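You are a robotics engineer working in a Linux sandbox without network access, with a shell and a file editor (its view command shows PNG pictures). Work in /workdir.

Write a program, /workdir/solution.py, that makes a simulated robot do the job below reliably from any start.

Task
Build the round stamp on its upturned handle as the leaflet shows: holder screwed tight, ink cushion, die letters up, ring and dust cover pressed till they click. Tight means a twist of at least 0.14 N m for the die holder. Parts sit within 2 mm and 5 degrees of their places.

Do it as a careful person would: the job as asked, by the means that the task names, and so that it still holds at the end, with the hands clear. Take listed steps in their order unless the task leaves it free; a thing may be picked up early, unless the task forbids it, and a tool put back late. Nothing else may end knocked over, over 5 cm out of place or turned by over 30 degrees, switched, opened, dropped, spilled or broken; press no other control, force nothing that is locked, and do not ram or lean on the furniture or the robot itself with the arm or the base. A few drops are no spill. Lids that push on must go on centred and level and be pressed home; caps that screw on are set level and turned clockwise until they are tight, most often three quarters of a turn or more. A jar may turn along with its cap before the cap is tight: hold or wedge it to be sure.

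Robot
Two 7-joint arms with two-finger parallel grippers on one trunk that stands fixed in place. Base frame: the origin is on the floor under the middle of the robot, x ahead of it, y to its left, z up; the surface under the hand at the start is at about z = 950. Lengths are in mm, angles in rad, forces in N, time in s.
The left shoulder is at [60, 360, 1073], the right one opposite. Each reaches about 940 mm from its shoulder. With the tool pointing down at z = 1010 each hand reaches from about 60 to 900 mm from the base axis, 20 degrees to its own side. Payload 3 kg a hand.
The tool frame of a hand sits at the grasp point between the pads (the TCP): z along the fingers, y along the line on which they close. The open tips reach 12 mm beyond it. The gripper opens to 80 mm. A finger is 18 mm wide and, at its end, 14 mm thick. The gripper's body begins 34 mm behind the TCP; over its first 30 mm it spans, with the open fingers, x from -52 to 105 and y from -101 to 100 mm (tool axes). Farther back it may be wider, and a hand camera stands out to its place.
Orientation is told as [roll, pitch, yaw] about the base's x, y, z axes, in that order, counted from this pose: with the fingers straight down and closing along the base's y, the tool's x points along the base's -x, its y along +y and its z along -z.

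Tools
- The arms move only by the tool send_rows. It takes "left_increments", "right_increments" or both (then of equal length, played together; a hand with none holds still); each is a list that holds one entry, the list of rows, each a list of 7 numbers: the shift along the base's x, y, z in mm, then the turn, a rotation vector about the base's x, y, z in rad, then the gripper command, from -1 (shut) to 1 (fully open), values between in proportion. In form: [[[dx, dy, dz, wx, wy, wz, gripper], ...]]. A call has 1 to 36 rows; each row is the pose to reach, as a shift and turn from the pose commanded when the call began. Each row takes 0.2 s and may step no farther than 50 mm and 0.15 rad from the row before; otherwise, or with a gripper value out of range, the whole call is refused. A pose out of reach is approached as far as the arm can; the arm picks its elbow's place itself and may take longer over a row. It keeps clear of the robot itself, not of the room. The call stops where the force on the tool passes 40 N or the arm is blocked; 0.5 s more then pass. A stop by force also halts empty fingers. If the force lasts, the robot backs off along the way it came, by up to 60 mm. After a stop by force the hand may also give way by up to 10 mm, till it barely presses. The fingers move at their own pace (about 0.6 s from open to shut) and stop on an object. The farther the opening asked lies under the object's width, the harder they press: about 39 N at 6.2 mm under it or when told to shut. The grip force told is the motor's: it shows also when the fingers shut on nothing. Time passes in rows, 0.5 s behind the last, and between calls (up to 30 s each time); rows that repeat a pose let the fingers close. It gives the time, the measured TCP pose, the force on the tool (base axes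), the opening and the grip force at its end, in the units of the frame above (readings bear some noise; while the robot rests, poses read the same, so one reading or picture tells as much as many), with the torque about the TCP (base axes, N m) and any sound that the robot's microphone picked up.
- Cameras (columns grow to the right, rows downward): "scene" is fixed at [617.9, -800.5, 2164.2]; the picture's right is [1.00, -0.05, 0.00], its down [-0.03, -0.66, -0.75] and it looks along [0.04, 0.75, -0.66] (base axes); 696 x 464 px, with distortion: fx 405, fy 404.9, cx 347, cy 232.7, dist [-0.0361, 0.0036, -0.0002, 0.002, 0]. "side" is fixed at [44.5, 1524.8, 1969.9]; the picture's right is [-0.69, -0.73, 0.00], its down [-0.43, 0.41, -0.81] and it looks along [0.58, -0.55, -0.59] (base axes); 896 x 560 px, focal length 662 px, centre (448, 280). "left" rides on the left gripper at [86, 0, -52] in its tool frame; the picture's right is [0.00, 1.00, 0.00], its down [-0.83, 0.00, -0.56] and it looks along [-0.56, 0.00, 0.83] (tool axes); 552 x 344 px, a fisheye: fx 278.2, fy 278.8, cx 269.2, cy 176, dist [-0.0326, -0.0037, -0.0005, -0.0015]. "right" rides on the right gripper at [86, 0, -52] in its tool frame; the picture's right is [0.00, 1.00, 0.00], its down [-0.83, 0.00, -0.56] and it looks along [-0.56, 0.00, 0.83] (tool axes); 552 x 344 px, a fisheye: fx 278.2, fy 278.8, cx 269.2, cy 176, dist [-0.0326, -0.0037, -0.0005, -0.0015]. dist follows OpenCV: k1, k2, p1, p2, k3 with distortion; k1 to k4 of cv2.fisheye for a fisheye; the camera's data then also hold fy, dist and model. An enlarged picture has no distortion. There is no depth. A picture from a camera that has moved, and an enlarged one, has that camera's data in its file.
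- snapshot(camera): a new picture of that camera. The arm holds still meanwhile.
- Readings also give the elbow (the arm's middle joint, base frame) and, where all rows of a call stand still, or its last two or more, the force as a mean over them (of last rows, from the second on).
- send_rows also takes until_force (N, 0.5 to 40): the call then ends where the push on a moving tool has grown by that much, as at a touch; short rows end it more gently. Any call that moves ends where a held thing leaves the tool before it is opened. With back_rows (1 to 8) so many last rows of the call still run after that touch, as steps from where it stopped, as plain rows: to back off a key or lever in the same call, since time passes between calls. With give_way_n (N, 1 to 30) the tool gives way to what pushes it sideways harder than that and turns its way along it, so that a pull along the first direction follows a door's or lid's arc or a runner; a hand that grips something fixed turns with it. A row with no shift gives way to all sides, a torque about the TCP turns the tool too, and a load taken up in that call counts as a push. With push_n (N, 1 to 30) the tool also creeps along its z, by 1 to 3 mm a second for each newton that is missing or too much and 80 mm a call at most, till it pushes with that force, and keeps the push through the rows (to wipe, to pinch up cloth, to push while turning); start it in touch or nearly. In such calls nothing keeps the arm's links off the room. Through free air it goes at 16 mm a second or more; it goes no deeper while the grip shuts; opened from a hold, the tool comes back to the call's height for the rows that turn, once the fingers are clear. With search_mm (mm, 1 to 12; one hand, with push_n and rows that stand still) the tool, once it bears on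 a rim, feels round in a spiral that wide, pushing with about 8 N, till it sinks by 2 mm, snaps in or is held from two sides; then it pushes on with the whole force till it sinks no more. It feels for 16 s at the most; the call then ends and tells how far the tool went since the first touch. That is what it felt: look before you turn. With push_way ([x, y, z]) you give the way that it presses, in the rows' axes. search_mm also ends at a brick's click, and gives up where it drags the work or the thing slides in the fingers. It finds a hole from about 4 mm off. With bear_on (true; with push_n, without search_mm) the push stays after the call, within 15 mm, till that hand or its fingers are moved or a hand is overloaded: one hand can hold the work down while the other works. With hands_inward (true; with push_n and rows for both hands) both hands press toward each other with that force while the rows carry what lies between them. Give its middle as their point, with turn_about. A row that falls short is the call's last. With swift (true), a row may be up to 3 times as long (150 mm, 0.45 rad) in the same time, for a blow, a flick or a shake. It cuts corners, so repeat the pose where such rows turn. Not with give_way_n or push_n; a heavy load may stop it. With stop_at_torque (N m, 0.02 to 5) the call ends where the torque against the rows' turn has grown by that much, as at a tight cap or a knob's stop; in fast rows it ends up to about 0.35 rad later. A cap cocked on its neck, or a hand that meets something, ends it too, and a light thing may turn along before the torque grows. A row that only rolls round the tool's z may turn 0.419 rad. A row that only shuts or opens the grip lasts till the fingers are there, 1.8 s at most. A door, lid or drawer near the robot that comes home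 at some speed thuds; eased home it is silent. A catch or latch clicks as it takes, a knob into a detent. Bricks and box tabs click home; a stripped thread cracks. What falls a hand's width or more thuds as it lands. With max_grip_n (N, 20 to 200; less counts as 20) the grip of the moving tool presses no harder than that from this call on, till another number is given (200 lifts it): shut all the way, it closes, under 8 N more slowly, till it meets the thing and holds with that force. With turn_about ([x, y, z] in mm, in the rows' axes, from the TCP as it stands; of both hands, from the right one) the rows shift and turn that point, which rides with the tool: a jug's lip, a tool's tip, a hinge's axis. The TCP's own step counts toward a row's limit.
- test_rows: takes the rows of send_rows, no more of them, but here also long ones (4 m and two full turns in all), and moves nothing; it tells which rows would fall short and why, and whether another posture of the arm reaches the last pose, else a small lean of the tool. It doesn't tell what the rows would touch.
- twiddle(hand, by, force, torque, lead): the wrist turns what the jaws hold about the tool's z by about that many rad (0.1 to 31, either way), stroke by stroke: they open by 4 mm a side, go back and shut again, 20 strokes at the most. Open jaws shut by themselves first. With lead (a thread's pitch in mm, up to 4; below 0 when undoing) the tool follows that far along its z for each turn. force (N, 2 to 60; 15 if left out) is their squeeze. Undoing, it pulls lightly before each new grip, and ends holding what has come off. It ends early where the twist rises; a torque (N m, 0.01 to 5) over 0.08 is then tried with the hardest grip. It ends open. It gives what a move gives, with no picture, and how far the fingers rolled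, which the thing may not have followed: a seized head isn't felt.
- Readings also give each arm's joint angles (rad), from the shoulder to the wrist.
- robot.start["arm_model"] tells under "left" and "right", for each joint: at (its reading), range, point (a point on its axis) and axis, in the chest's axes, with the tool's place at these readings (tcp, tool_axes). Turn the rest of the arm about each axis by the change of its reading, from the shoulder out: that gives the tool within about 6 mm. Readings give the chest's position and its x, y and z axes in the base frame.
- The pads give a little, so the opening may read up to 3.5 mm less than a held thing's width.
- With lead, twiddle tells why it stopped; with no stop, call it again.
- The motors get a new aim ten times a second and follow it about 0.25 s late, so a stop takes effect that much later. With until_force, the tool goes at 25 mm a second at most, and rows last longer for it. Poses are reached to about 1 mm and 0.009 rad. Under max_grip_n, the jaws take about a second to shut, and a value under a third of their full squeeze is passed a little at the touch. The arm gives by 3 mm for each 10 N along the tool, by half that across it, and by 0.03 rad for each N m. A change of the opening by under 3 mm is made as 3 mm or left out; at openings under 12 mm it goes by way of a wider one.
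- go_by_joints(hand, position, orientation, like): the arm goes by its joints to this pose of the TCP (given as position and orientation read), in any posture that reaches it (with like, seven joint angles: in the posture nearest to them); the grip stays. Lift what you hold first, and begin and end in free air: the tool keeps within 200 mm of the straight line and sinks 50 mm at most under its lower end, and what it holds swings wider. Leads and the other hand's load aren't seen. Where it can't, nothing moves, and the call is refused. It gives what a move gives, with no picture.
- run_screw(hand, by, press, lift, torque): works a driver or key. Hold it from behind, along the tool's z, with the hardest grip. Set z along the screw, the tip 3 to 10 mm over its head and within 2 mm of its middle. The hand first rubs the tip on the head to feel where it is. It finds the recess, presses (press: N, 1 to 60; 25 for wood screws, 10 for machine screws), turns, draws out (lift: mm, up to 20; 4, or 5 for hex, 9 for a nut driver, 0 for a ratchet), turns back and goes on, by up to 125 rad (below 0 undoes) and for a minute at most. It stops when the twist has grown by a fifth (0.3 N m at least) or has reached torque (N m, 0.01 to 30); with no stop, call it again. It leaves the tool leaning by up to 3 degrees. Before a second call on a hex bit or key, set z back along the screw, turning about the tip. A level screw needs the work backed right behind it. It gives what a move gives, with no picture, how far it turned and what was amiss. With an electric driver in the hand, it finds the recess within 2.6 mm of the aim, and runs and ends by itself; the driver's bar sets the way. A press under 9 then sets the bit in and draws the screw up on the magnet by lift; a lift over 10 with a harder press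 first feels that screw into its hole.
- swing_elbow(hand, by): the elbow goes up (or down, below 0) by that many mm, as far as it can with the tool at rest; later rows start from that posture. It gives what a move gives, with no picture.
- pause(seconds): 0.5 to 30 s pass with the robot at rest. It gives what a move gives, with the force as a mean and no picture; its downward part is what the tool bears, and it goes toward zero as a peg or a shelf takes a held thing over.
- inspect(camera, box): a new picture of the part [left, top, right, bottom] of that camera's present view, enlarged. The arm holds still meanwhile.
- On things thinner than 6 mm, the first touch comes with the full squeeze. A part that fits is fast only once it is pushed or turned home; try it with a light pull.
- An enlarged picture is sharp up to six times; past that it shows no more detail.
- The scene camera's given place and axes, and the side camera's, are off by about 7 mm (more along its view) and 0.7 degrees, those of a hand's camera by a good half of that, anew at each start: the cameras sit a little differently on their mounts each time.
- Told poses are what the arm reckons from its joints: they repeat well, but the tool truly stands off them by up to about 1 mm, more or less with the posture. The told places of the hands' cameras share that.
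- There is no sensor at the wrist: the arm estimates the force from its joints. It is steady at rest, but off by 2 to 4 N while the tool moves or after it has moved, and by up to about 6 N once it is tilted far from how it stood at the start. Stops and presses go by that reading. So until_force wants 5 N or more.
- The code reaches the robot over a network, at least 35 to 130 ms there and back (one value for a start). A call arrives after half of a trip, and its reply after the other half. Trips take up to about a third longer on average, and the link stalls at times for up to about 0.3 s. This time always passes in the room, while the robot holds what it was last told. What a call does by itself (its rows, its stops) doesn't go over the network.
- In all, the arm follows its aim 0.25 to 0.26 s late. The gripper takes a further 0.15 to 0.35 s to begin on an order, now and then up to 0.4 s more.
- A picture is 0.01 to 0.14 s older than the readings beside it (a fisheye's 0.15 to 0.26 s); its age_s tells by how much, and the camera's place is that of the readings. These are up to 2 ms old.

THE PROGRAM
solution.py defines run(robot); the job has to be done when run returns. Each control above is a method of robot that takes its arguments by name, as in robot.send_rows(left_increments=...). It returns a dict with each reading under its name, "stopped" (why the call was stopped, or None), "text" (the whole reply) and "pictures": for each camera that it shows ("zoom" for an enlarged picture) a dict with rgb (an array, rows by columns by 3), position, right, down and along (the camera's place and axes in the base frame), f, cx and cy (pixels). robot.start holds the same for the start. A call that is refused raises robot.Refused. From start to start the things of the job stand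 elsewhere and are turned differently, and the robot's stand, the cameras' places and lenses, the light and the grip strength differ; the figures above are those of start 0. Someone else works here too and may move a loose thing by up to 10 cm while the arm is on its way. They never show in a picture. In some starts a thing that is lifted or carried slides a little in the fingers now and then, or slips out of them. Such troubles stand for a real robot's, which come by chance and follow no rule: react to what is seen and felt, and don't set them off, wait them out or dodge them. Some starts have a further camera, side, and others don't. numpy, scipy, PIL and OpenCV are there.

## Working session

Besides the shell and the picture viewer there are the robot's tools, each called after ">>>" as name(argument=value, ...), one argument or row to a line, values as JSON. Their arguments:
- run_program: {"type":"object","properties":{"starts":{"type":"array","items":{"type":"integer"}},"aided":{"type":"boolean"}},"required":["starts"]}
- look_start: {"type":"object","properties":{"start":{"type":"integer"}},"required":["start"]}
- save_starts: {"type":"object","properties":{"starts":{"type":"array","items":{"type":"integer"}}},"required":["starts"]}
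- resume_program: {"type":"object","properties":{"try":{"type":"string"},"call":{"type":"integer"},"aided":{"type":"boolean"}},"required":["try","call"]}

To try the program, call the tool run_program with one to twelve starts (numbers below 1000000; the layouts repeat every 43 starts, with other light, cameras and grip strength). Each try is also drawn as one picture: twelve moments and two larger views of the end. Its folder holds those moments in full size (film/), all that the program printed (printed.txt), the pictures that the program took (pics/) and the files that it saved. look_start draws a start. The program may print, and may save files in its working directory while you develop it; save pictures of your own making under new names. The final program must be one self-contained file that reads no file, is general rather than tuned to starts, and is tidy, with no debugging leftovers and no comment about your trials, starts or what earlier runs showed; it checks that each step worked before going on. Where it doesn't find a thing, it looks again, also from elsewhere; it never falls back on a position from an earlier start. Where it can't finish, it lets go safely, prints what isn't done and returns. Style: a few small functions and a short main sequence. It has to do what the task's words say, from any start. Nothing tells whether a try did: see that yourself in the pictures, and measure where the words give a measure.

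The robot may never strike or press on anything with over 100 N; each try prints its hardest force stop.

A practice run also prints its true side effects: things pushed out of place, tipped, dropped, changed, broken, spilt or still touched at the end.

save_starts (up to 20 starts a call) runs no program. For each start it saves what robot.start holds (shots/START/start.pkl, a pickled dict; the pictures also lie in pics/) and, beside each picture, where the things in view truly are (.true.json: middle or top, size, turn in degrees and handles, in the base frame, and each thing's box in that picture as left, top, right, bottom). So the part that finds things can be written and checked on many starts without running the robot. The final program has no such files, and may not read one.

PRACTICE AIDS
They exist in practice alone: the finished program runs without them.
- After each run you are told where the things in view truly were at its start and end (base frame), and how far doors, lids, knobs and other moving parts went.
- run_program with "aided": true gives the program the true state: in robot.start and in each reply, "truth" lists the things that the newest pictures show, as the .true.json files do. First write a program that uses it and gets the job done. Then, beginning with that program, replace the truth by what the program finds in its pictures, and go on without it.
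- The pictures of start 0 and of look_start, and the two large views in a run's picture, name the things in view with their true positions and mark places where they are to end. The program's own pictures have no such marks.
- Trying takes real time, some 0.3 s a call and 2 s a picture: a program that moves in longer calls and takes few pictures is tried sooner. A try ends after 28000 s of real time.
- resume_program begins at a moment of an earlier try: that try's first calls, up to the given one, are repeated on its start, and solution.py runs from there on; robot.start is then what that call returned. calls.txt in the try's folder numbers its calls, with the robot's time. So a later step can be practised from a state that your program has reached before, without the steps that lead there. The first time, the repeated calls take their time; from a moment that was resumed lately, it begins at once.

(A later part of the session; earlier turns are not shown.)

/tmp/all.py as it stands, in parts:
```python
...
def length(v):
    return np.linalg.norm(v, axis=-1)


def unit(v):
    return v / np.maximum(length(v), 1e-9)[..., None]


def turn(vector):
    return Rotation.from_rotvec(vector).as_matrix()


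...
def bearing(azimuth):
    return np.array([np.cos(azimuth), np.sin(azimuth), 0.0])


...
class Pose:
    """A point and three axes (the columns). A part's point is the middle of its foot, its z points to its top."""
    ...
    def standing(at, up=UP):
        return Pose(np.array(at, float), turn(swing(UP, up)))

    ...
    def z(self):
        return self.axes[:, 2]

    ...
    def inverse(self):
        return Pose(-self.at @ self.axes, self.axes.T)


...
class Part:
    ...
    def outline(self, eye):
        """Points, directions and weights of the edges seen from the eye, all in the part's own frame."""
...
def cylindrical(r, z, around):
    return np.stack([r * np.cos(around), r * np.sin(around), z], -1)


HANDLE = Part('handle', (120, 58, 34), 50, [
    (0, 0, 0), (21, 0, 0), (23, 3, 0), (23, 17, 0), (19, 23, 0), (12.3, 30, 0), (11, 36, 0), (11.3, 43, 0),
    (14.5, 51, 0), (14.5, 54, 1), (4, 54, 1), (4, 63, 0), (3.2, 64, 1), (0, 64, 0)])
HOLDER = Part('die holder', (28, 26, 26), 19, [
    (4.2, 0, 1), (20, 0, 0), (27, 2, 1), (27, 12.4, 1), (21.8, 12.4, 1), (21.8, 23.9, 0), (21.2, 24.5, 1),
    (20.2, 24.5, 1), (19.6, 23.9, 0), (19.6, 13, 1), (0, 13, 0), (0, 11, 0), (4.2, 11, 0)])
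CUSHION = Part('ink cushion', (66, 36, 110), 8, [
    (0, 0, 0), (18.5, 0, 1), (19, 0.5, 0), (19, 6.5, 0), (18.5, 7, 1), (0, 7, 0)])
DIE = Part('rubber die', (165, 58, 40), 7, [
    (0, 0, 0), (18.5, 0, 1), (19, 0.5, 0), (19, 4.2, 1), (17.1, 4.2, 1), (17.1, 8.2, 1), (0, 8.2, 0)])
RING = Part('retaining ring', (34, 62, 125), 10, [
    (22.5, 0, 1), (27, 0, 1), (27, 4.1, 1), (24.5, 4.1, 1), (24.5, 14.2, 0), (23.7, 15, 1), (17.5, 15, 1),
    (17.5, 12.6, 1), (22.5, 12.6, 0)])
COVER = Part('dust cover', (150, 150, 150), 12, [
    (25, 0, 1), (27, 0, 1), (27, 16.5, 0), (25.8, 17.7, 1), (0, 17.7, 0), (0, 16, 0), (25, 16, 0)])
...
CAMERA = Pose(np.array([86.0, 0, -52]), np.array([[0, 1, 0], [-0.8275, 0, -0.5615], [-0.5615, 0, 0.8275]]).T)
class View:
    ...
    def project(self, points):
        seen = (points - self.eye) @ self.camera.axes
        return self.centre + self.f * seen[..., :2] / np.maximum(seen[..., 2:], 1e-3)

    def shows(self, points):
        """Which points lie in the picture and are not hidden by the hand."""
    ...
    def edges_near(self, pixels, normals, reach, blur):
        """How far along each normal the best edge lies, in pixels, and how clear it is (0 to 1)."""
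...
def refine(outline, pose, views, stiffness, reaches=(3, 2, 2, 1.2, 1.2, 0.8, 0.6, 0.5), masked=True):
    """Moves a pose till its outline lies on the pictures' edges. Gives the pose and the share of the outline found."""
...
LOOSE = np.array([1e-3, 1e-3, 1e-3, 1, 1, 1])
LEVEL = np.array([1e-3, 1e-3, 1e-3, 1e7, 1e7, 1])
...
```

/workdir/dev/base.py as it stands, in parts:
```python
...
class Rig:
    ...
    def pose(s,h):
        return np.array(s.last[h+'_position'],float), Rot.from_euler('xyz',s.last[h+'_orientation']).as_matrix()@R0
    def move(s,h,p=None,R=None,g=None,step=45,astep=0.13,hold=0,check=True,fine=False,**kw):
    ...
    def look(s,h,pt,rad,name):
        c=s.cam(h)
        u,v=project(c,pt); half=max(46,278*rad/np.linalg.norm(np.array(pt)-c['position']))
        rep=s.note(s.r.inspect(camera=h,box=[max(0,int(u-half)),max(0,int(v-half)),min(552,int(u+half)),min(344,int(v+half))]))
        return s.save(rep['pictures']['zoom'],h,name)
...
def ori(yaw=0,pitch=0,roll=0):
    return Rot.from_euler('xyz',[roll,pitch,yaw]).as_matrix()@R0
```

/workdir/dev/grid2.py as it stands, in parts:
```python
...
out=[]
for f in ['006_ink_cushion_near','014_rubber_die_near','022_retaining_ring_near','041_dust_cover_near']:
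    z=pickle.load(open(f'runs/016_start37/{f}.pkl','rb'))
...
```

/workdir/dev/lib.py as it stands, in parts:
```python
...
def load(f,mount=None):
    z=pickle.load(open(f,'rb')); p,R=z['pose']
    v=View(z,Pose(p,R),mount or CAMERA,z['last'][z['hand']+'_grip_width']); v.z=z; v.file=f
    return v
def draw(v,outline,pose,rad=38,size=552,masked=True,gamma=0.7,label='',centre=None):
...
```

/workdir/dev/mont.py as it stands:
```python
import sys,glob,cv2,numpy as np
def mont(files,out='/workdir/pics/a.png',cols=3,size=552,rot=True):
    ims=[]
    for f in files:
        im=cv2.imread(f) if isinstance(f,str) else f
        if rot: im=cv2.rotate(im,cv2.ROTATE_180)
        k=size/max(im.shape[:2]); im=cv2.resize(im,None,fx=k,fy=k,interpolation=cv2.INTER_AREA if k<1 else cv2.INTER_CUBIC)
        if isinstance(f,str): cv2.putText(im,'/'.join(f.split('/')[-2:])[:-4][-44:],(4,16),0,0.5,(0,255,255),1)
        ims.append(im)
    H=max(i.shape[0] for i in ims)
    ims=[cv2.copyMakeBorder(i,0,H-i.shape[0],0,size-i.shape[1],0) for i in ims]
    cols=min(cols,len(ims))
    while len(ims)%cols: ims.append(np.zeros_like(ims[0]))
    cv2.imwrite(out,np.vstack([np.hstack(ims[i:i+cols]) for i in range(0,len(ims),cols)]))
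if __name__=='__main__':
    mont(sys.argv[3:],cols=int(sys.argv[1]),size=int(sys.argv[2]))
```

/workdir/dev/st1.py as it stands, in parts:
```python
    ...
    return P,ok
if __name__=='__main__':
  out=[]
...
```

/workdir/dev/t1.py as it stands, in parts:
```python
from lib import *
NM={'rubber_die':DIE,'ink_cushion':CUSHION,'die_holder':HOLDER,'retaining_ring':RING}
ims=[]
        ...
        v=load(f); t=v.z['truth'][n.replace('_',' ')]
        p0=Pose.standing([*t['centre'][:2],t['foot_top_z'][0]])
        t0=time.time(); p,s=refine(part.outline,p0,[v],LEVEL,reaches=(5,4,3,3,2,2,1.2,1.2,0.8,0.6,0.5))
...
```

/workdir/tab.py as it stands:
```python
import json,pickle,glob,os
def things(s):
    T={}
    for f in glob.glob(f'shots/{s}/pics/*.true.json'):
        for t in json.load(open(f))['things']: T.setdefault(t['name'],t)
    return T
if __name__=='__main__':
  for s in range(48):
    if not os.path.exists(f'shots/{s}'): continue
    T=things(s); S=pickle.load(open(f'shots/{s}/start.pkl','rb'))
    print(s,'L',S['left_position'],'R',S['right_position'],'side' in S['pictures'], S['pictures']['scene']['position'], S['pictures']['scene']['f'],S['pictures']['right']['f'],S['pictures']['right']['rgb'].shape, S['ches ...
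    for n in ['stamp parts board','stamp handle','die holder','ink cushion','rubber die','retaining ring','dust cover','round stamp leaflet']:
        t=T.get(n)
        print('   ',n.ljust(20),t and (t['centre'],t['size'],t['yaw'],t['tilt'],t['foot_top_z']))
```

View /workdir/pics/a.png

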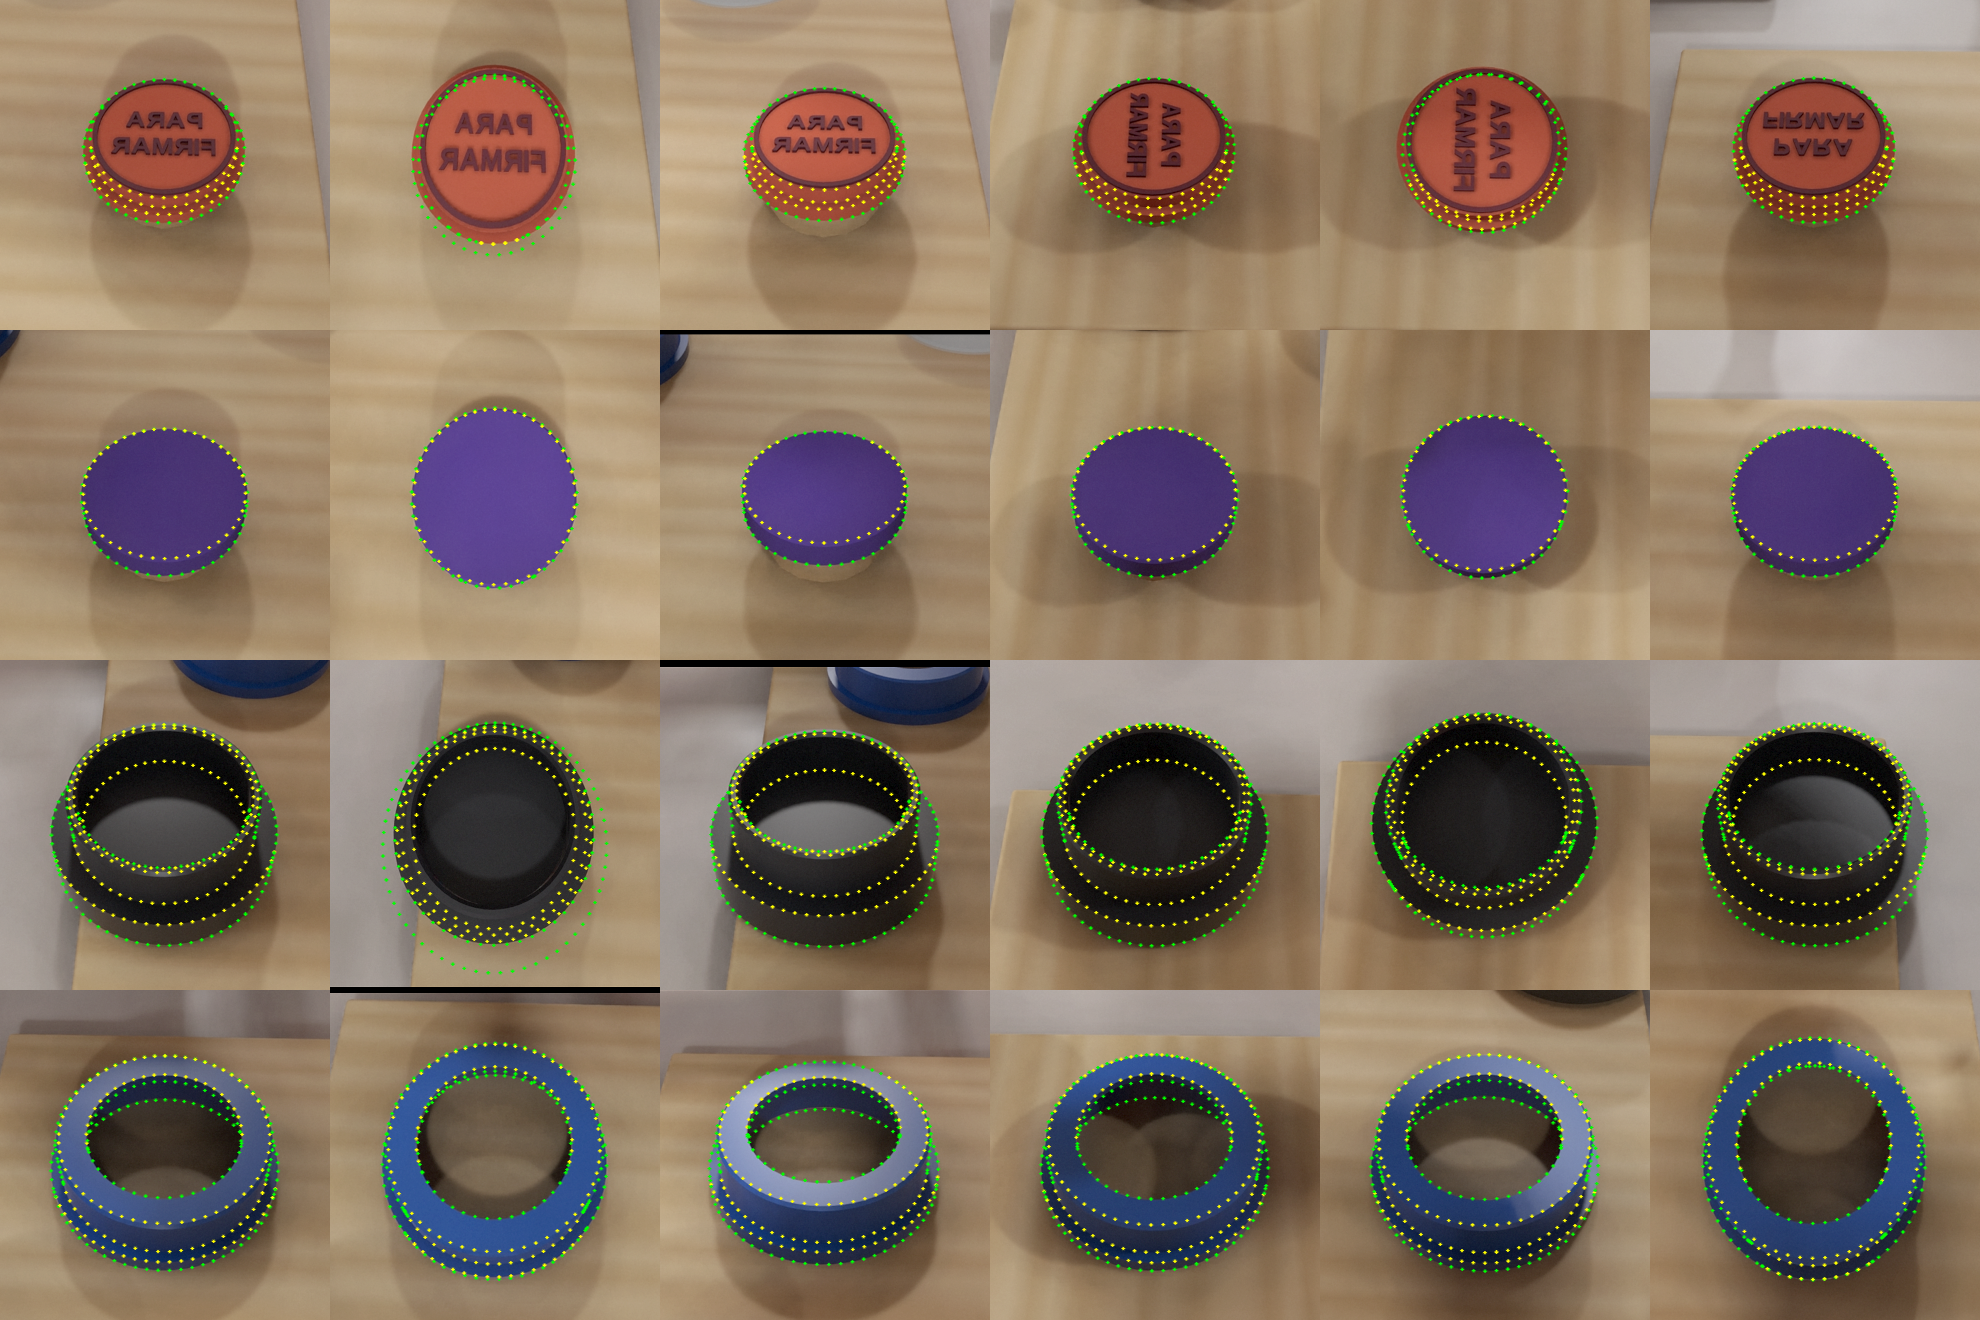

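```bash
cd /workdir; cat > solution.py <<'E'
import sys; sys.path.insert(0,'/workdir/dev')
from base import *
def run(robot):
    g=Rig(robot); h='right'
    T={k:np.array(v['centre']) for k,v in g.truth.items()}
    g.move('left',g.pose('left')[0]*[1,1,0]+[0,0,1290]); g.move('left',[300,400,1290],ori(0))
    g.move(h,[400,-100,1150],ori(0))
    for n in ['dust cover','stamp handle']:
        c=T[n]; up=25 if n=='stamp handle' else 0
        if n=='stamp handle': V=[(1.57,0,(0,-20,80)),(1.57,-0.3,(0,-10,90)),(1.0,-0.5,(0,-10,90)),(0,-0.5,(-10,-20,80)),(0,0,(-10,-60,80)),(0,-0.3,(-10,-60,80)),(3.14,0,(0,-60,80)),(0.8,0,(-60,-60,20)),(0.8,-0.3,(-40,-40,30))]
        if n in('retaining ring','dust cover'): V=[(0,0,(0,0,70)),(0,0,(50,0,70)),(0,-0.35,(0,0,105)),(1.57,0,(0,0,75)),(3.14,0,(0,0,75)),(3.14,0,(-60,0,75)),(0,0,(-50,0,40))]
        for yaw,pitch,off in V:
            R=ori(yaw,pitch); p=c+off+[0,0,up]+(0 if not pitch else -R[:,2]*[70,70,0])
            try:
                g.move(h,g.pose(h)[0]*[1,1,0]+[0,0,1130]); g.move(h,[*p[:2],1130],R); g.move(h,p,R,hold=2); g.look(h,c,44,n)
            except Exception as e: print(n,yaw,pitch,off,str(e)[:80])
E
```

```text
(no output)
```

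>>> run_program(
  starts=[37],
  aided=true,
)

```text
start 37: the program ran to its end; ended at 86 s after 69 calls; force stops 0; side effects: none; picture: runs/023_start37/film.png
truly, at the start (base frame, mm): stamp handle middle [589.0, 132.0, 982.0], turned -75.0 degrees; ink cushion middle [585.0, -83.0, 973.0], turned -91.0 degrees; rubber die middle [584.0, -163.0, 974.0], turned -91.0 degrees; die holder middle [583.0, 17.0, 971.0], turned 80.0 degrees; retaining ring middle [665.0, -11.0, 966.0], turned -142.0 degrees; dust cover middle [692.0, -133.0, 968.0], turned 26.0 degrees; round stamp leaflet middle [670.0, 393.0, 1083.0], turned -93.0 degrees; invoice book middle [478.0, 200.0, 954.0], turned -90.0 degrees; copia fiel stamp middle [458.0, -100.0, 980.0], turned -90.0 degrees; ink pad middle [470.0, -230.0, 957.0], turned -90.0 degrees; pagado stamp middle [458.0, 0.0, 980.0], turned -90.0 degrees; red jar lid middle [915.0, 184.0, 1124.0], turned -90.0 degrees; order book middle [478.0, 400.0, 954.0], turned -90.0 degrees; highlighter middle [887.0, 174.0, 1051.0], turned 19.0 degrees; stamp parts board middle [625.0, -84.0, 960.0], turned -91.0 degrees; highlighter middle [895.0, 206.0, 1038.0], turned -48.0 degrees
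truly, at the end (base frame, mm): stamp handle middle [589.0, 132.0, 982.0], turned -75.0 degrees; ink cushion middle [585.0, -83.0, 973.0], turned -91.0 degrees; rubber die middle [584.0, -163.0, 974.0], turned -91.0 degrees; die holder middle [583.0, 17.0, 971.0], turned 80.0 degrees; retaining ring middle [665.0, -11.0, 966.0], turned -142.0 degrees; dust cover middle [692.0, -133.0, 968.0], turned 26.0 degrees; pagado stamp middle [458.0, 0.0, 980.0], turned -90.0 degrees; invoice book middle [478.0, 200.0, 954.0], turned -90.0 degrees; stamp parts board middle [625.0, -84.0, 960.0], turned -91.0 degrees; copia fiel stamp middle [458.0, -100.0, 980.0], turned -90.0 degrees; ink pad middle [470.0, -230.0, 957.0], turned -90.0 degrees; order book middle [478.0, 400.0, 954.0], turned -90.0 degrees; round stamp leaflet middle [670.0, 393.0, 1083.0], turned -93.0 degrees; highlighter middle [887.0, 174.0, 1051.0], turned 19.0 degrees; white pen box middle [900.0, 44.0, 1037.0], turned -90.0 degrees; highlighter middle [885.0, 185.0, 1012.0], turned 178.0 degrees
truly, parts that move: tape dispenser roll turns from 0 (shut) to 360 (open) degrees: 0 at the start, 0 to 0 on the way, 0 at the end
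```

```bash
cd /workdir; ls runs/023_start37; cat runs/023_start37/printed.txt; cat > dev/cal1.py <<'E'
from lib import *
from scipy.optimize import least_squares
NM={'rubber_die':DIE,'ink_cushion':CUSHION,'die_holder':HOLDER,'retaining_ring':RING,'dust_cover':COVER,'stamp_handle':HANDLE}
def mountof(x): return Pose(CAMERA.at+x[:3],turn(x[3:6])@CAMERA.axes)
def corr(v,part,pose,reach):
    P,D,W=part.outline(pose.inverse()(v.eye)); Pw=pose(P); D=D@pose.axes.T
    s=v.shows(Pw); P,Pw,D,W=P[s],Pw[s],D[s],W[s]
    px=v.project(Pw); n=unit(v.project(Pw+0.1*D)-px)[:,::-1]*[1,-1]
    per=v.f/np.median((Pw-v.eye)@v.camera.z); span=max(reach*per,1.2)
    off,cl=v.edges_near(px,n,span,max(0.9,0.16*per))
    w=W*cl*np.exp(-np.minimum(abs(off)/span,9)**2); k=w>0.05
    return P[k],(px+n*off[:,None])[k],n[k],w[k],per
def solve(data,x0,poses,reaches,verbose=True):
    names=list(poses); x=np.r_[x0,np.concatenate([poses[n].at for n in names])]
    for reach in reaches:
        C=[]
        for n,f in data:
            v=load(f,mountof(x)); i=6+3*names.index(n)
            C.append((v,i,*corr(v,NM[n],Pose.standing(x[i:i+3]),reach)))
        def res(x):
            m=mountof(x); out=[]
            for v,i,P,q,n,w,per in C:
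                cam=v.tool*m; s=(P+x[i:i+3]-cam.at)@cam.axes
                out.append((((v.centre+v.f*s[:,:2]/s[:,2:])-q)*n).sum(1)/per*np.sqrt(w))
            return np.concatenate(out)
        r=least_squares(res,x,x_scale=np.r_[1,1,1,.01,.01,.01,np.ones(len(x)-6)]); x=r.x
        if verbose: print(reach,x[:3],np.degrees(x[3:6]),np.sqrt((r.fun**2).mean()).round(3))
    return x[:6],{n:Pose.standing(x[6+3*i:9+3*i]) for i,n in enumerate(names)}
if __name__=='__main__':
    data=[(n,f) for n in NM for f in sorted(glob.glob(f'runs/02[23]_start37/*_{n}.pkl'))]
    T=load(data[-1][1]).z['truth']
    poses={n:Pose.standing([*T[n.replace('_',' ')]['centre'][:2],T[n.replace('_',' ')]['foot_top_z'][0]]) for n in NM}
    use=['ink_cushion','retaining_ring']
    x,ps=solve([d for d in data if d[0] in use],np.r_[4,-1,-3,0,0,0.],{n:poses[n] for n in use},[4,3,2,2,1,1,0.6,0.5])
    for n in ps: print(n,ps[n].at-poses[n].at)
    pickle.dump(x,open('/tmp/x37.pkl','wb'))
    ims=[]
    for n in NM:
        vs=[load(f,mountof(x)) for m,f in data if m==n]
        p,s=refine(NM[n].outline,poses[n],vs,LEVEL); print(n,p.at-poses[n].at,s)
        for v in vs:
            q,s=refine(NM[n].outline,p,[v],LOOSE,reaches=(1.2,1.2,.8,.6,.5)); print('    ',q.at-p.at,np.degrees(q.z[:2]),round(s,2))
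        if n in('dust_cover','stamp_handle'): ims+=[draw(v,NM[n].outline,p,size=480,rad=42) for v in vs]
    mont(ims,cols=4,size=480,rot=False)
E
python3 dev/cal1.py
```

```text
001_dust_cover.pkl
001_dust_cover.png
002_dust_cover.pkl
002_dust_cover.png
003_dust_cover.pkl
003_dust_cover.png
004_dust_cover.pkl
004_dust_cover.png
005_dust_cover.pkl
005_dust_cover.png
006_dust_cover.pkl
006_dust_cover.png
007_dust_cover.pkl
007_dust_cover.png
008_stamp_handle.pkl
008_stamp_handle.png
009_stamp_handle.pkl
009_stamp_handle.png
010_stamp_handle.pkl
010_stamp_handle.png
011_stamp_handle.pkl
011_stamp_handle.png
012_stamp_handle.pkl
012_stamp_handle.png
013_stamp_handle.pkl
013_stamp_handle.png
014_stamp_handle.pkl
014_stamp_handle.png
015_stamp_handle.pkl
015_stamp_handle.png
016_stamp_handle.pkl
016_stamp_handle.png
calls.txt
film
film.png
pics
printed.txt
solution.py
4 [ 2.4  -0.78 -3.74] [0.03 0.72 0.11] 0.537
3 [ 2.89 -0.84 -4.02] [0.   0.58 0.12] 0.392
2 [ 3.21 -0.73 -3.96] [0.05 0.48 0.11] 0.306
2 [ 3.25 -0.71 -3.94] [0.05 0.46 0.11] 0.304
1 [ 3.66 -0.69 -3.92] [0.07 0.31 0.1 ] 0.196
1 [ 3.74 -0.69 -3.91] [0.07 0.28 0.1 ] 0.19
0.6 [ 3.75 -0.65 -3.88] [0.09 0.3  0.1 ] 0.15
0.5 [ 3.75 -0.65 -3.89] [0.09 0.3  0.09] 0.137
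ink_cushion [ 0.76 -0.01  0.68]
retaining_ring [0.39 0.17 0.36]
rubber_die [-0.05 -0.16  0.53] 0.78830617554418
     [ 0.37 -0.11 -0.3 ] [0.66 0.59] 0.85
     [-0.01 -0.08 -0.29] [ 2.89 -1.65] 0.81
     [ 0.13 -0.26 -0.13] [0.68 0.45] 0.81
     [-0.09  0.31 -0.56] [-0.38  0.39] 0.87
     [-0.04  0.51 -1.16] [ 1.03 -0.13] 0.86
     [-0.21  0.23 -0.22] [-1.35 -0.37] 0.83
     [-0.06  0.11 -0.78] [-0.15 -2.28] 0.84
     [-0.05 -0.13 -0.46] [ 0.69 -0.77] 0.87
ink_cushion [ 0.77 -0.01  0.67] 0.8276946204585051
     [ 0.46 -0.01 -0.07] [0.12 0.26] 0.84
     [-0.16  0.03  0.45] [0.06 0.31] 0.85
     [-0.02 -0.19  0.01] [0.42 0.25] 0.85
     [0.1  0.03 0.02] [-0.51  0.77] 0.92
     [-0.23  0.2  -0.17] [-1.25 -4.28] 0.89
     [-0.    0.08 -0.37] [-0.98 -0.12] 0.93
     [-0.18 -0.07 -0.61] [3.82 0.22] 0.88
     [-0.08 -0.19 -0.3 ] [ 0.25 -0.23] 0.86
die_holder [-0.13  0.19  0.71] 0.762668472969492
     [ 0.04 -0.17 -0.18] [-0.29  0.46] 0.82
     [ 0.28 -0.29  0.27] [0.07 0.76] 0.77
     [ 0.3  -0.24 -0.61] [-0.34  0.19] 0.76
     [ 0.13 -0.21  0.32] [-0.31 -0.12] 0.81
     [0.15 0.12 0.49] [-0.48 -0.43] 0.77
     [ 0.04  0.26 -0.04] [-0.14 -0.42] 0.83
     [0.02 0.33 0.02] [-0.21 -0.46] 0.77
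     [-0.16 -0.12  0.08] [0.02 0.3 ] 0.8
retaining_ring [0.4  0.17 0.39] 0.8311272514962083
     [0.1  0.01 0.  ] [-0.68  0.16] 0.88
     [-0.03 -0.12  0.49] [-0.76  0.21] 0.84
     [ 0.27  0.09 -0.11] [-0.84  0.23] 0.87
     [ 0.06  0.06 -0.16] [-0.35 -0.49] 0.86
     [-0.15  0.09 -0.37] [ 0.46 -0.35] 0.87
     [-0.1  -0.01  0.34] [ 0.04 -0.13] 0.87
dust_cover [0.7  0.36 0.85] 0.6957103939951682
     [0.1  0.02 0.05] [-0.13  0.29] 0.69
     [-0.28  0.15  0.71] [-0.08  0.21] 0.72
     [-0.09 -0.3   0.02] [-0.08  0.16] 0.71
     [ 0.05 -0.07  0.01] [-0.52 -0.12] 0.8
     [-0.07 -0.08 -0.06] [-0.14 -0.4 ] 0.82
     [0.24 0.31 0.77] [-0.29 -0.35] 0.81
     [ 0.43  0.06 -0.42] [-0.07  0.17] 0.72
stamp_handle [ 0.44  0.09 -0.06] 0.5206933803067162
     [ 0.11 -0.93  0.56] [-0.34  0.79] 0.56
     [ 0.33 -0.66 -0.86] [-0.34  1.64] 0.57
     [-0.19 -0.97  0.11] [0.52 1.5 ] 0.6
     [-1.41 -0.05 -0.01] [2.   0.31] 0.57
     [-1.08 -0.7  -0.49] [1.77 1.1 ] 0.6
     [-1.07 -0.81 -0.56] [1.9  0.96] 0.6
     [ 0.68  0.24 -0.49] [-1.62  0.35] 0.59
     [ 0.95  0.63 -1.9 ] [1.78 2.17] 0.58
     [-0.19 -0.68  1.02] [-0.72 -0.27] 0.59
```

View /workdir/pics/a.png

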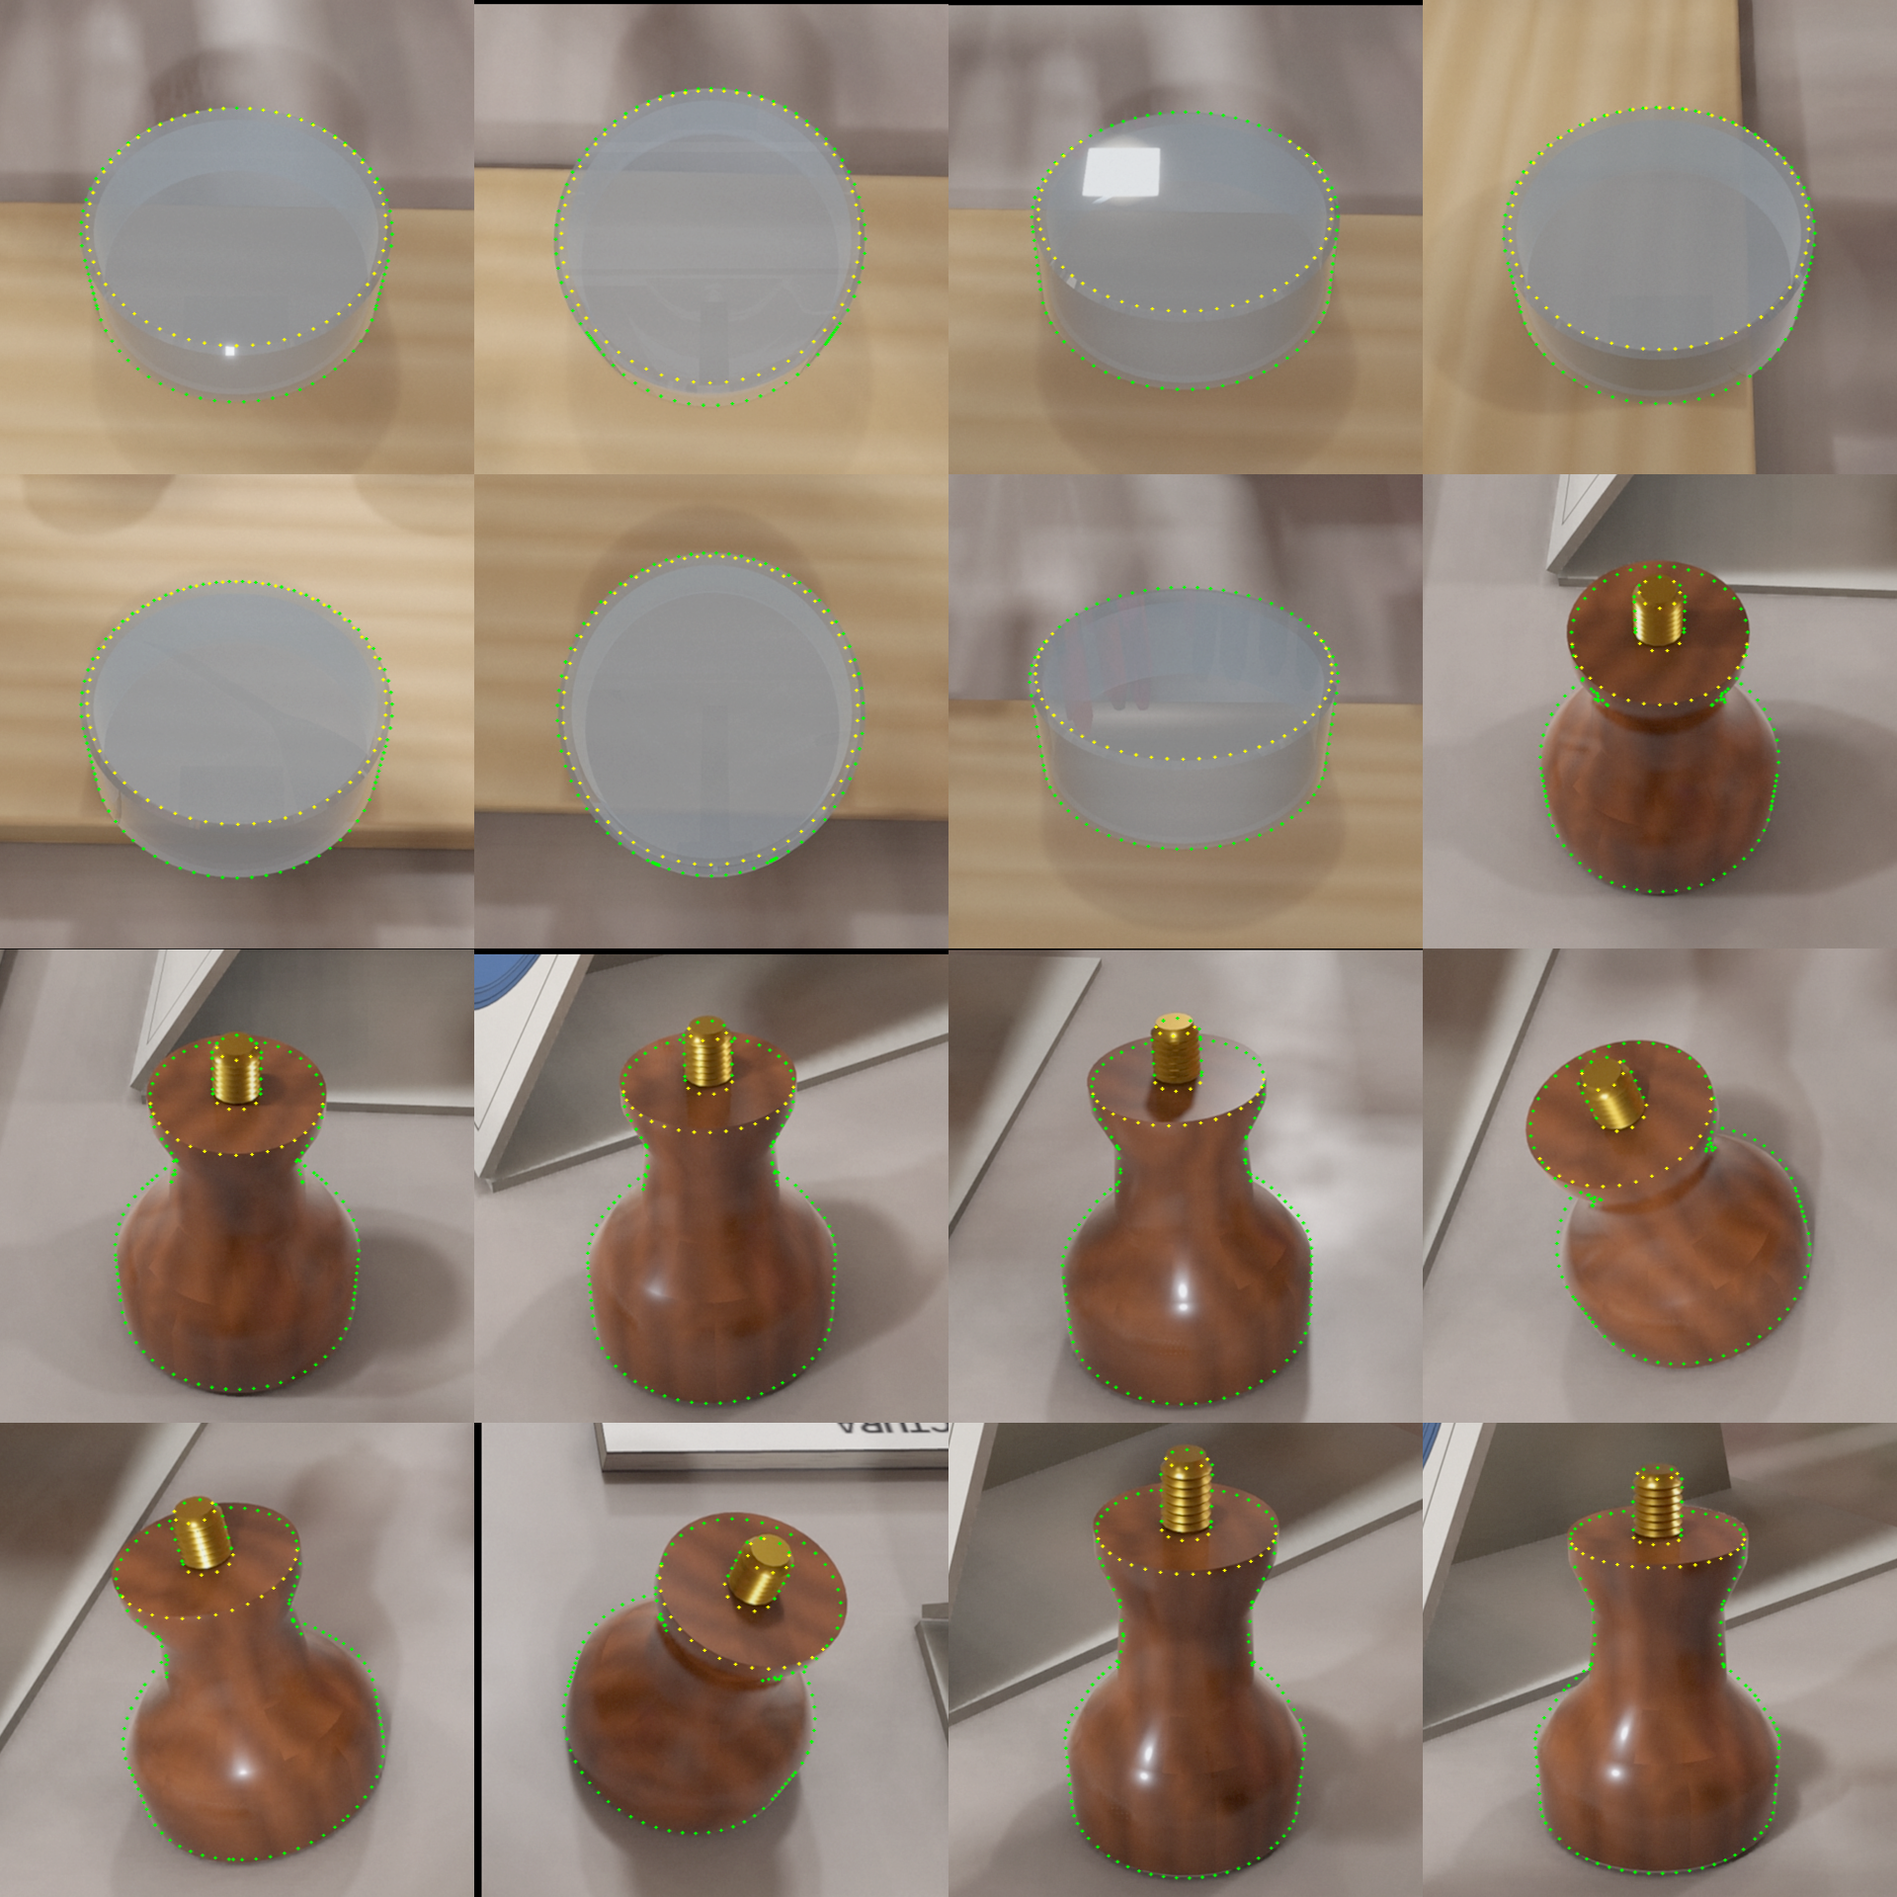

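```bash
cd /workdir; cat > dev/prof1.py <<'E'
from cal1 import *
x=pickle.load(open('/tmp/x37.pkl','rb'))
data=[(n,f) for n in NM for f in sorted(glob.glob(f'runs/02[23]_start37/*_{n}.pkl'))]
T=load(data[-1][1]).z['truth']
out=[]
for n in sys.argv[1:]:
    part=NM[n]; t=T[n.replace('_',' ')]
    vs=[load(f,mountof(x)) for m,f in data if m==n]
    p,s=refine(part.outline,Pose.standing([*t['centre'][:2],t['foot_top_z'][0]]),vs,LEVEL)
    p.at[2]=t['foot_top_z'][0]+0.5
    rs=np.arange(0,30,0.1); zs=np.arange(-3,part.height+3,0.1); acc=np.zeros((len(zs),len(rs)))
    RR,ZZ=np.meshgrid(rs,zs)
    for v in vs:
        g=cv2.GaussianBlur(v.log,(0,0),0.8); gx=cv2.Sobel(g,cv2.CV_32F,1,0)/8; gy=cv2.Sobel(g,cv2.CV_32F,0,1)/8
        for a in np.arange(0,2*np.pi,0.1):
            P=p(cylindrical(RR,ZZ,0*RR+a)); u=v.project(P); d=unit(v.project(P+0.1*bearing(a+np.pi/2))-u); u=u.astype(np.float32)
            e=length(cv2.remap(gx,u,None,cv2.INTER_LINEAR)*d[...,1:]-cv2.remap(gy,u,None,cv2.INTER_LINEAR)*d[...,:1])
            acc+=e/(e+0.03)
    acc=(acc-acc.min())/(acc.max()-acc.min())
    K=3 if part.height<40 else 2
    im=cv2.applyColorMap((cv2.resize(acc,None,fx=K,fy=K)*255).astype(np.uint8),cv2.COLORMAP_INFERNO)
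    c=np.int32((part.corners-[0,-3])*10*K); cv2.polylines(im,[c],True,(0,255,0),1)
    im=im[::-1].copy(); H=im.shape[0]
    for r in range(0,30,2): cv2.putText(im,str(r),(r*10*K,H-3),0,0.4,(255,255,255),1); cv2.line(im,(r*10*K,H-20),(r*10*K,H),(255,255,255),1)
    for z in range(0,int(part.height)+3,2): cv2.putText(im,str(z),(2,H-(z+3)*10*K-2),0,0.4,(255,255,255),1); cv2.line(im,(0,H-(z+3)*10*K),(20,H-(z+3)*10*K),(255,255,255),1)
    mx=(acc==ndimage.maximum_filter(acc,7))&(acc>0.35)
    print(n,[(round(rs[j],1),round(zs[i],1),round(acc[i,j],2)) for i,j in zip(*np.nonzero(mx)) if rs[j]>2])
    out.append(im)
H=max(i.shape[0] for i in out); W=max(i.shape[1] for i in out)
out=[cv2.copyMakeBorder(i,H-i.shape[0],0,0,W-i.shape[1],0) for i in out]
if len(out)%2: out.append(out[0]*0)
cv2.imwrite('pics/a.png',np.vstack([np.hstack(out[i:i+2]) for i in range(0,len(out),2)]))
E
python3 dev/prof1.py die_holder retaining_ring rubber_die dust_cover | sed 's/np.float64//g'
```

```text
die_holder [((25.0), (-2.9), (0.54)), ((27.4), (-2.6), (0.38)), ((28.0), (-2.6), (0.37)), ((20.3), (-2.0), (0.39)), ((25.3), (-2.0), (0.53)), ((20.5), (-1.3), (0.41)), ((25.7), (-1.3), (0.52)), ((22.4), (-1.2), (0.37)), ((23.1), (-0.9), (0.36)), ((20.7), (-0.5), (0.42)), ((22.4), (-0.4), (0.39)), ((26.2), (-0.2), (0.49)), ((21.2), (0.1), (0.42)), ((23.7), (0.1), (0.36)), ((21.5), (0.6), (0.42)), ((20.4), (1.2), (0.39)), ((23.2), (1.9), (0.41)), ((20.2), (2.0), (0.42)), ((29.6), (2.1), (0.36)), ((27.2), (2.6), (0.61)), ((22.3), (2.7), (0.45)), ((25.7), (2.9), (0.35)), ((22.7), (3.0), (0.45)), ((19.1), (3.6), (0.36)), ((19.1), (4.0), (0.36)), ((17.4), (4.1), (0.37)), ((18.2), (4.1), (0.38)), ((26.1), (4.4), (0.37)), ((20.9), (4.7), (0.43)), ((28.8), (4.7), (0.47)), ((23.6), (4.9), (0.44)), ((21.8), (5.2),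 (0.41)), ((18.4), (5.3), (0.36)), ((20.6), (5.4), (0.43)), ((17.4), (5.5), (0.35)), ((28.3), (5.5), (0.51)), ((21.9), (5.7), (0.4)), ((26.0), (5.7), (0.37)), ((19.9), (5.8), (0.42)), ((27.4), (5.8), (0.43)), ((26.2), (6.2), (0.38)), ((21.2), (6.3), (0.42)), ((24.2), (6.4), (0.41)), ((19.4), (6.5), (0.43)), ((20.1), (6.5), (0.42)), ((24.4), (6.8), (0.41)), ((26.4), (6.9), (0.39)), ((28.8), (6.9), (0.48)), ((19.7), (7.2), (0.44)), ((24.7), (7.4), (0.4)), ((27.3), (7.4), (0.46)), ((20.2), (7.5), (0.41)), ((21.5), (7.5), (0.44)), ((23.3), (7.6), (0.37)), ((19.1), (7.7), (0.42)), ((17.9), (8.0), (0.37)), ((24.9), (8.0), (0.41)), ((22.6), (8.2), (0.39)), ((27.2), (8.4), (0.49)), ((21.3), (8.8), (0.43)), ((17.2), (8.9), (0.36)), ((18.0), (9.0), (0.37)), ((24.5), (9.1), (0.36)), ((19.3), (9.4), (0.39)), ((22.7), (9.4), (0.38)), ((17.2), (9.7), (0.35)), ((19.4), (9.9), (0.39)), ((20.8), (9.9), (0.47)), ((22.9), (10.1), (0.38)), ((17.4), (10.2), (0.35)), ((19.5), (10.3), (0.39)), ((22.9), (10.6), (0.38)), ((24.0), (11.2), (0.35)), ((17.3), (11.4), (0.35)), ((20.2), (11.9), (0.46)), ((15.2), (12.0), (0.38)), ((23.3), (12.4), (0.38)), ((26.9), (12.4), (1.0)), ((22.0), (12.6), (0.58)), ((19.8), (12.7), (0.48)), ((15.7), (12.8), (0.38)), ((23.2), (12.8), (0.38)), ((18.0), (12.9), (0.35)), ((22.1), (13.2), (0.57)), ((17.9), (13.4), (0.35)), ((24.0), (13.6), (0.36)), ((16.2), (13.7), (0.36)), ((17.8), (13.9), (0.35)), ((16.6), (14.5), (0.38)), ((18.1), (14.6), (0.36)), ((20.1), (14.9), (0.41)), ((19.3), (15.3), (0.46)), ((17.3), (15.6), (0.39)), ((20.1), (15.7), (0.41)), ((22.4), (15.7), (0.52)), ((16.3), (16.3), (0.36)), ((17.9), (16.5), (0.41)), ((20.2), (16.6), (0.41)), ((16.7), (16.7), (0.35)), ((22.2), (17.0), (0.52)), ((27.2), (17.1), (0.38)), ((16.0), (17.2), (0.36)), ((22.2), (17.4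), (0.52)), ((24.8), (17.7), (0.54)), ((22.2), (18.0), (0.52)), ((26.1), (18.3), (0.45)), ((22.0), (18.4), (0.51)), ((19.0), (18.6), (0.51)), ((16.9), (18.7), (0.37)), ((24.6), (19.3), (0.52)), ((19.3), (19.4), (0.53)), ((21.9), (19.4), (0.51)), ((17.7), (20.3), (0.39)), ((21.1), (20.3), (0.53)), ((22.3), (20.5), (0.6)), ((23.3), (21.1), (0.57)), ((19.3), (21.2), (0.58)), ((21.9), (21.2), (0.58)), ((19.5), (23.7), (0.92)), ((22.0), (24.1), (0.98)), ((20.2), (24.9), (0.92)), ((21.3), (24.9), (0.91)), ((17.4), (26.0), (0.41)), ((18.8), (26.3), (0.62)), ((18.9), (27.2), (0.62)), ((16.4), (27.3), (0.39))]
retaining_ring [((26.1), (-2.6), (0.44)), ((24.2), (-2.1), (0.47)), ((22.9), (-0.2), (0.46)), ((27.3), (0.6), (0.58)), ((21.3), (2.1), (0.37)), ((27.0), (3.8), (0.67)), ((28.6), (3.9), (0.35)), ((24.7), (4.3), (0.48)), ((27.0), (6.4), (0.48)), ((26.6), (8.8), (0.47)), ((14.9), (9.9), (0.35)), ((24.5), (13.9), (0.88)), ((17.5), (14.6), (1.0)), ((23.9), (14.8), (0.8)), ((14.6), (17.9), (0.42))]
rubber_die [((6.6), (-3.0), (0.44)), ((7.6), (-3.0), (0.4)), ((10.0), (-3.0), (0.44)), ((3.1), (-2.9), (0.41)), ((15.1), (-2.9), (0.43)), ((17.2), (-2.8), (0.51)), ((6.0), (-2.5), (0.44)), ((13.9), (-2.5), (0.43)), ((4.9), (-2.4), (0.45)), ((10.4), (-2.4), (0.42)), ((8.6), (-2.0), (0.44)), ((14.6), (-1.9), (0.43)), ((5.6), (-1.6), (0.45)), ((14.1), (-1.6), (0.43)), ((14.5), (-1.4), (0.43)), ((9.4), (-1.0), (0.43)), ((12.8), (-0.9), (0.39)), ((14.9), (-0.8), (0.44)), ((4.8), (-0.5), (0.49)), ((16.4), (-0.5), (0.46)), ((8.4), (0.0), (0.4)), ((11.6), (0.0), (0.41)), ((15.1), (0.3), (0.44)), ((4.3), (0.5), (0.5)), ((7.9), (0.6), (0.4)), ((12.5), (0.9), (0.41)), ((8.0), (1.0), (0.4)), ((15.2), (1.0), (0.44)), ((17.1), (1.0), (0.5)), ((7.9), (1.5), (0.4)), ((11.0), (1.5), (0.38)), ((11.3), (2.0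), (0.37)), ((6.0), (2.1), (0.49)), ((17.5), (2.1), (0.48)), ((19.4), (2.3), (0.81)), ((8.3), (2.5), (0.41)), ((13.9), (2.5), (0.39)), ((11.6), (2.6), (0.37)), ((4.3), (3.2), (0.53)), ((2.7), (3.9), (0.57)), ((19.0), (4.2), (0.91)), ((3.0), (4.5), (0.57)), ((3.8), (4.5), (0.56)), ((3.4), (5.1), (0.56)), ((17.2), (5.5), (0.71)), ((4.8), (5.8), (0.59)), ((4.1), (6.2), (0.61)), ((4.8), (6.5), (0.61)), ((18.2), (6.5), (0.68)), ((4.6), (7.2), (0.61)), ((4.8), (7.9), (0.6)), ((9.2), (8.1), (0.37)), ((3.6), (8.4), (0.56)), ((15.1), (8.6), (1.0)), ((4.7), (8.7), (0.59)), ((6.4), (8.7), (0.66)), ((9.1), (8.8), (0.37)), ((16.5), (8.8), (0.99)), ((4.4), (9.6), (0.59)), ((4.9), (10.3), (0.61)), ((3.1), (10.9), (0.53)), ((4.3), (11.0), (0.58))]
dust_cover [((25.9), (-1.5), (0.5)), ((25.5), (0.1), (0.59)), ((27.1), (0.5), (0.57)), ((24.8), (1.0), (0.54)), ((27.3), (4.3), (0.43)), ((29.0), (5.2), (0.37)), ((28.4), (6.9), (0.35)), ((27.5), (7.4), (0.39)), ((27.8), (8.2), (0.39)), ((28.4), (9.5), (0.35)), ((29.9), (10.1), (0.38)), ((29.1), (11.0), (0.38)), ((27.1), (11.4), (0.42)), ((27.3), (13.2), (0.49)), ((24.9), (15.8), (0.71)), ((27.0), (16.9), (1.0)), ((26.0), (18.0), (0.82))]
```

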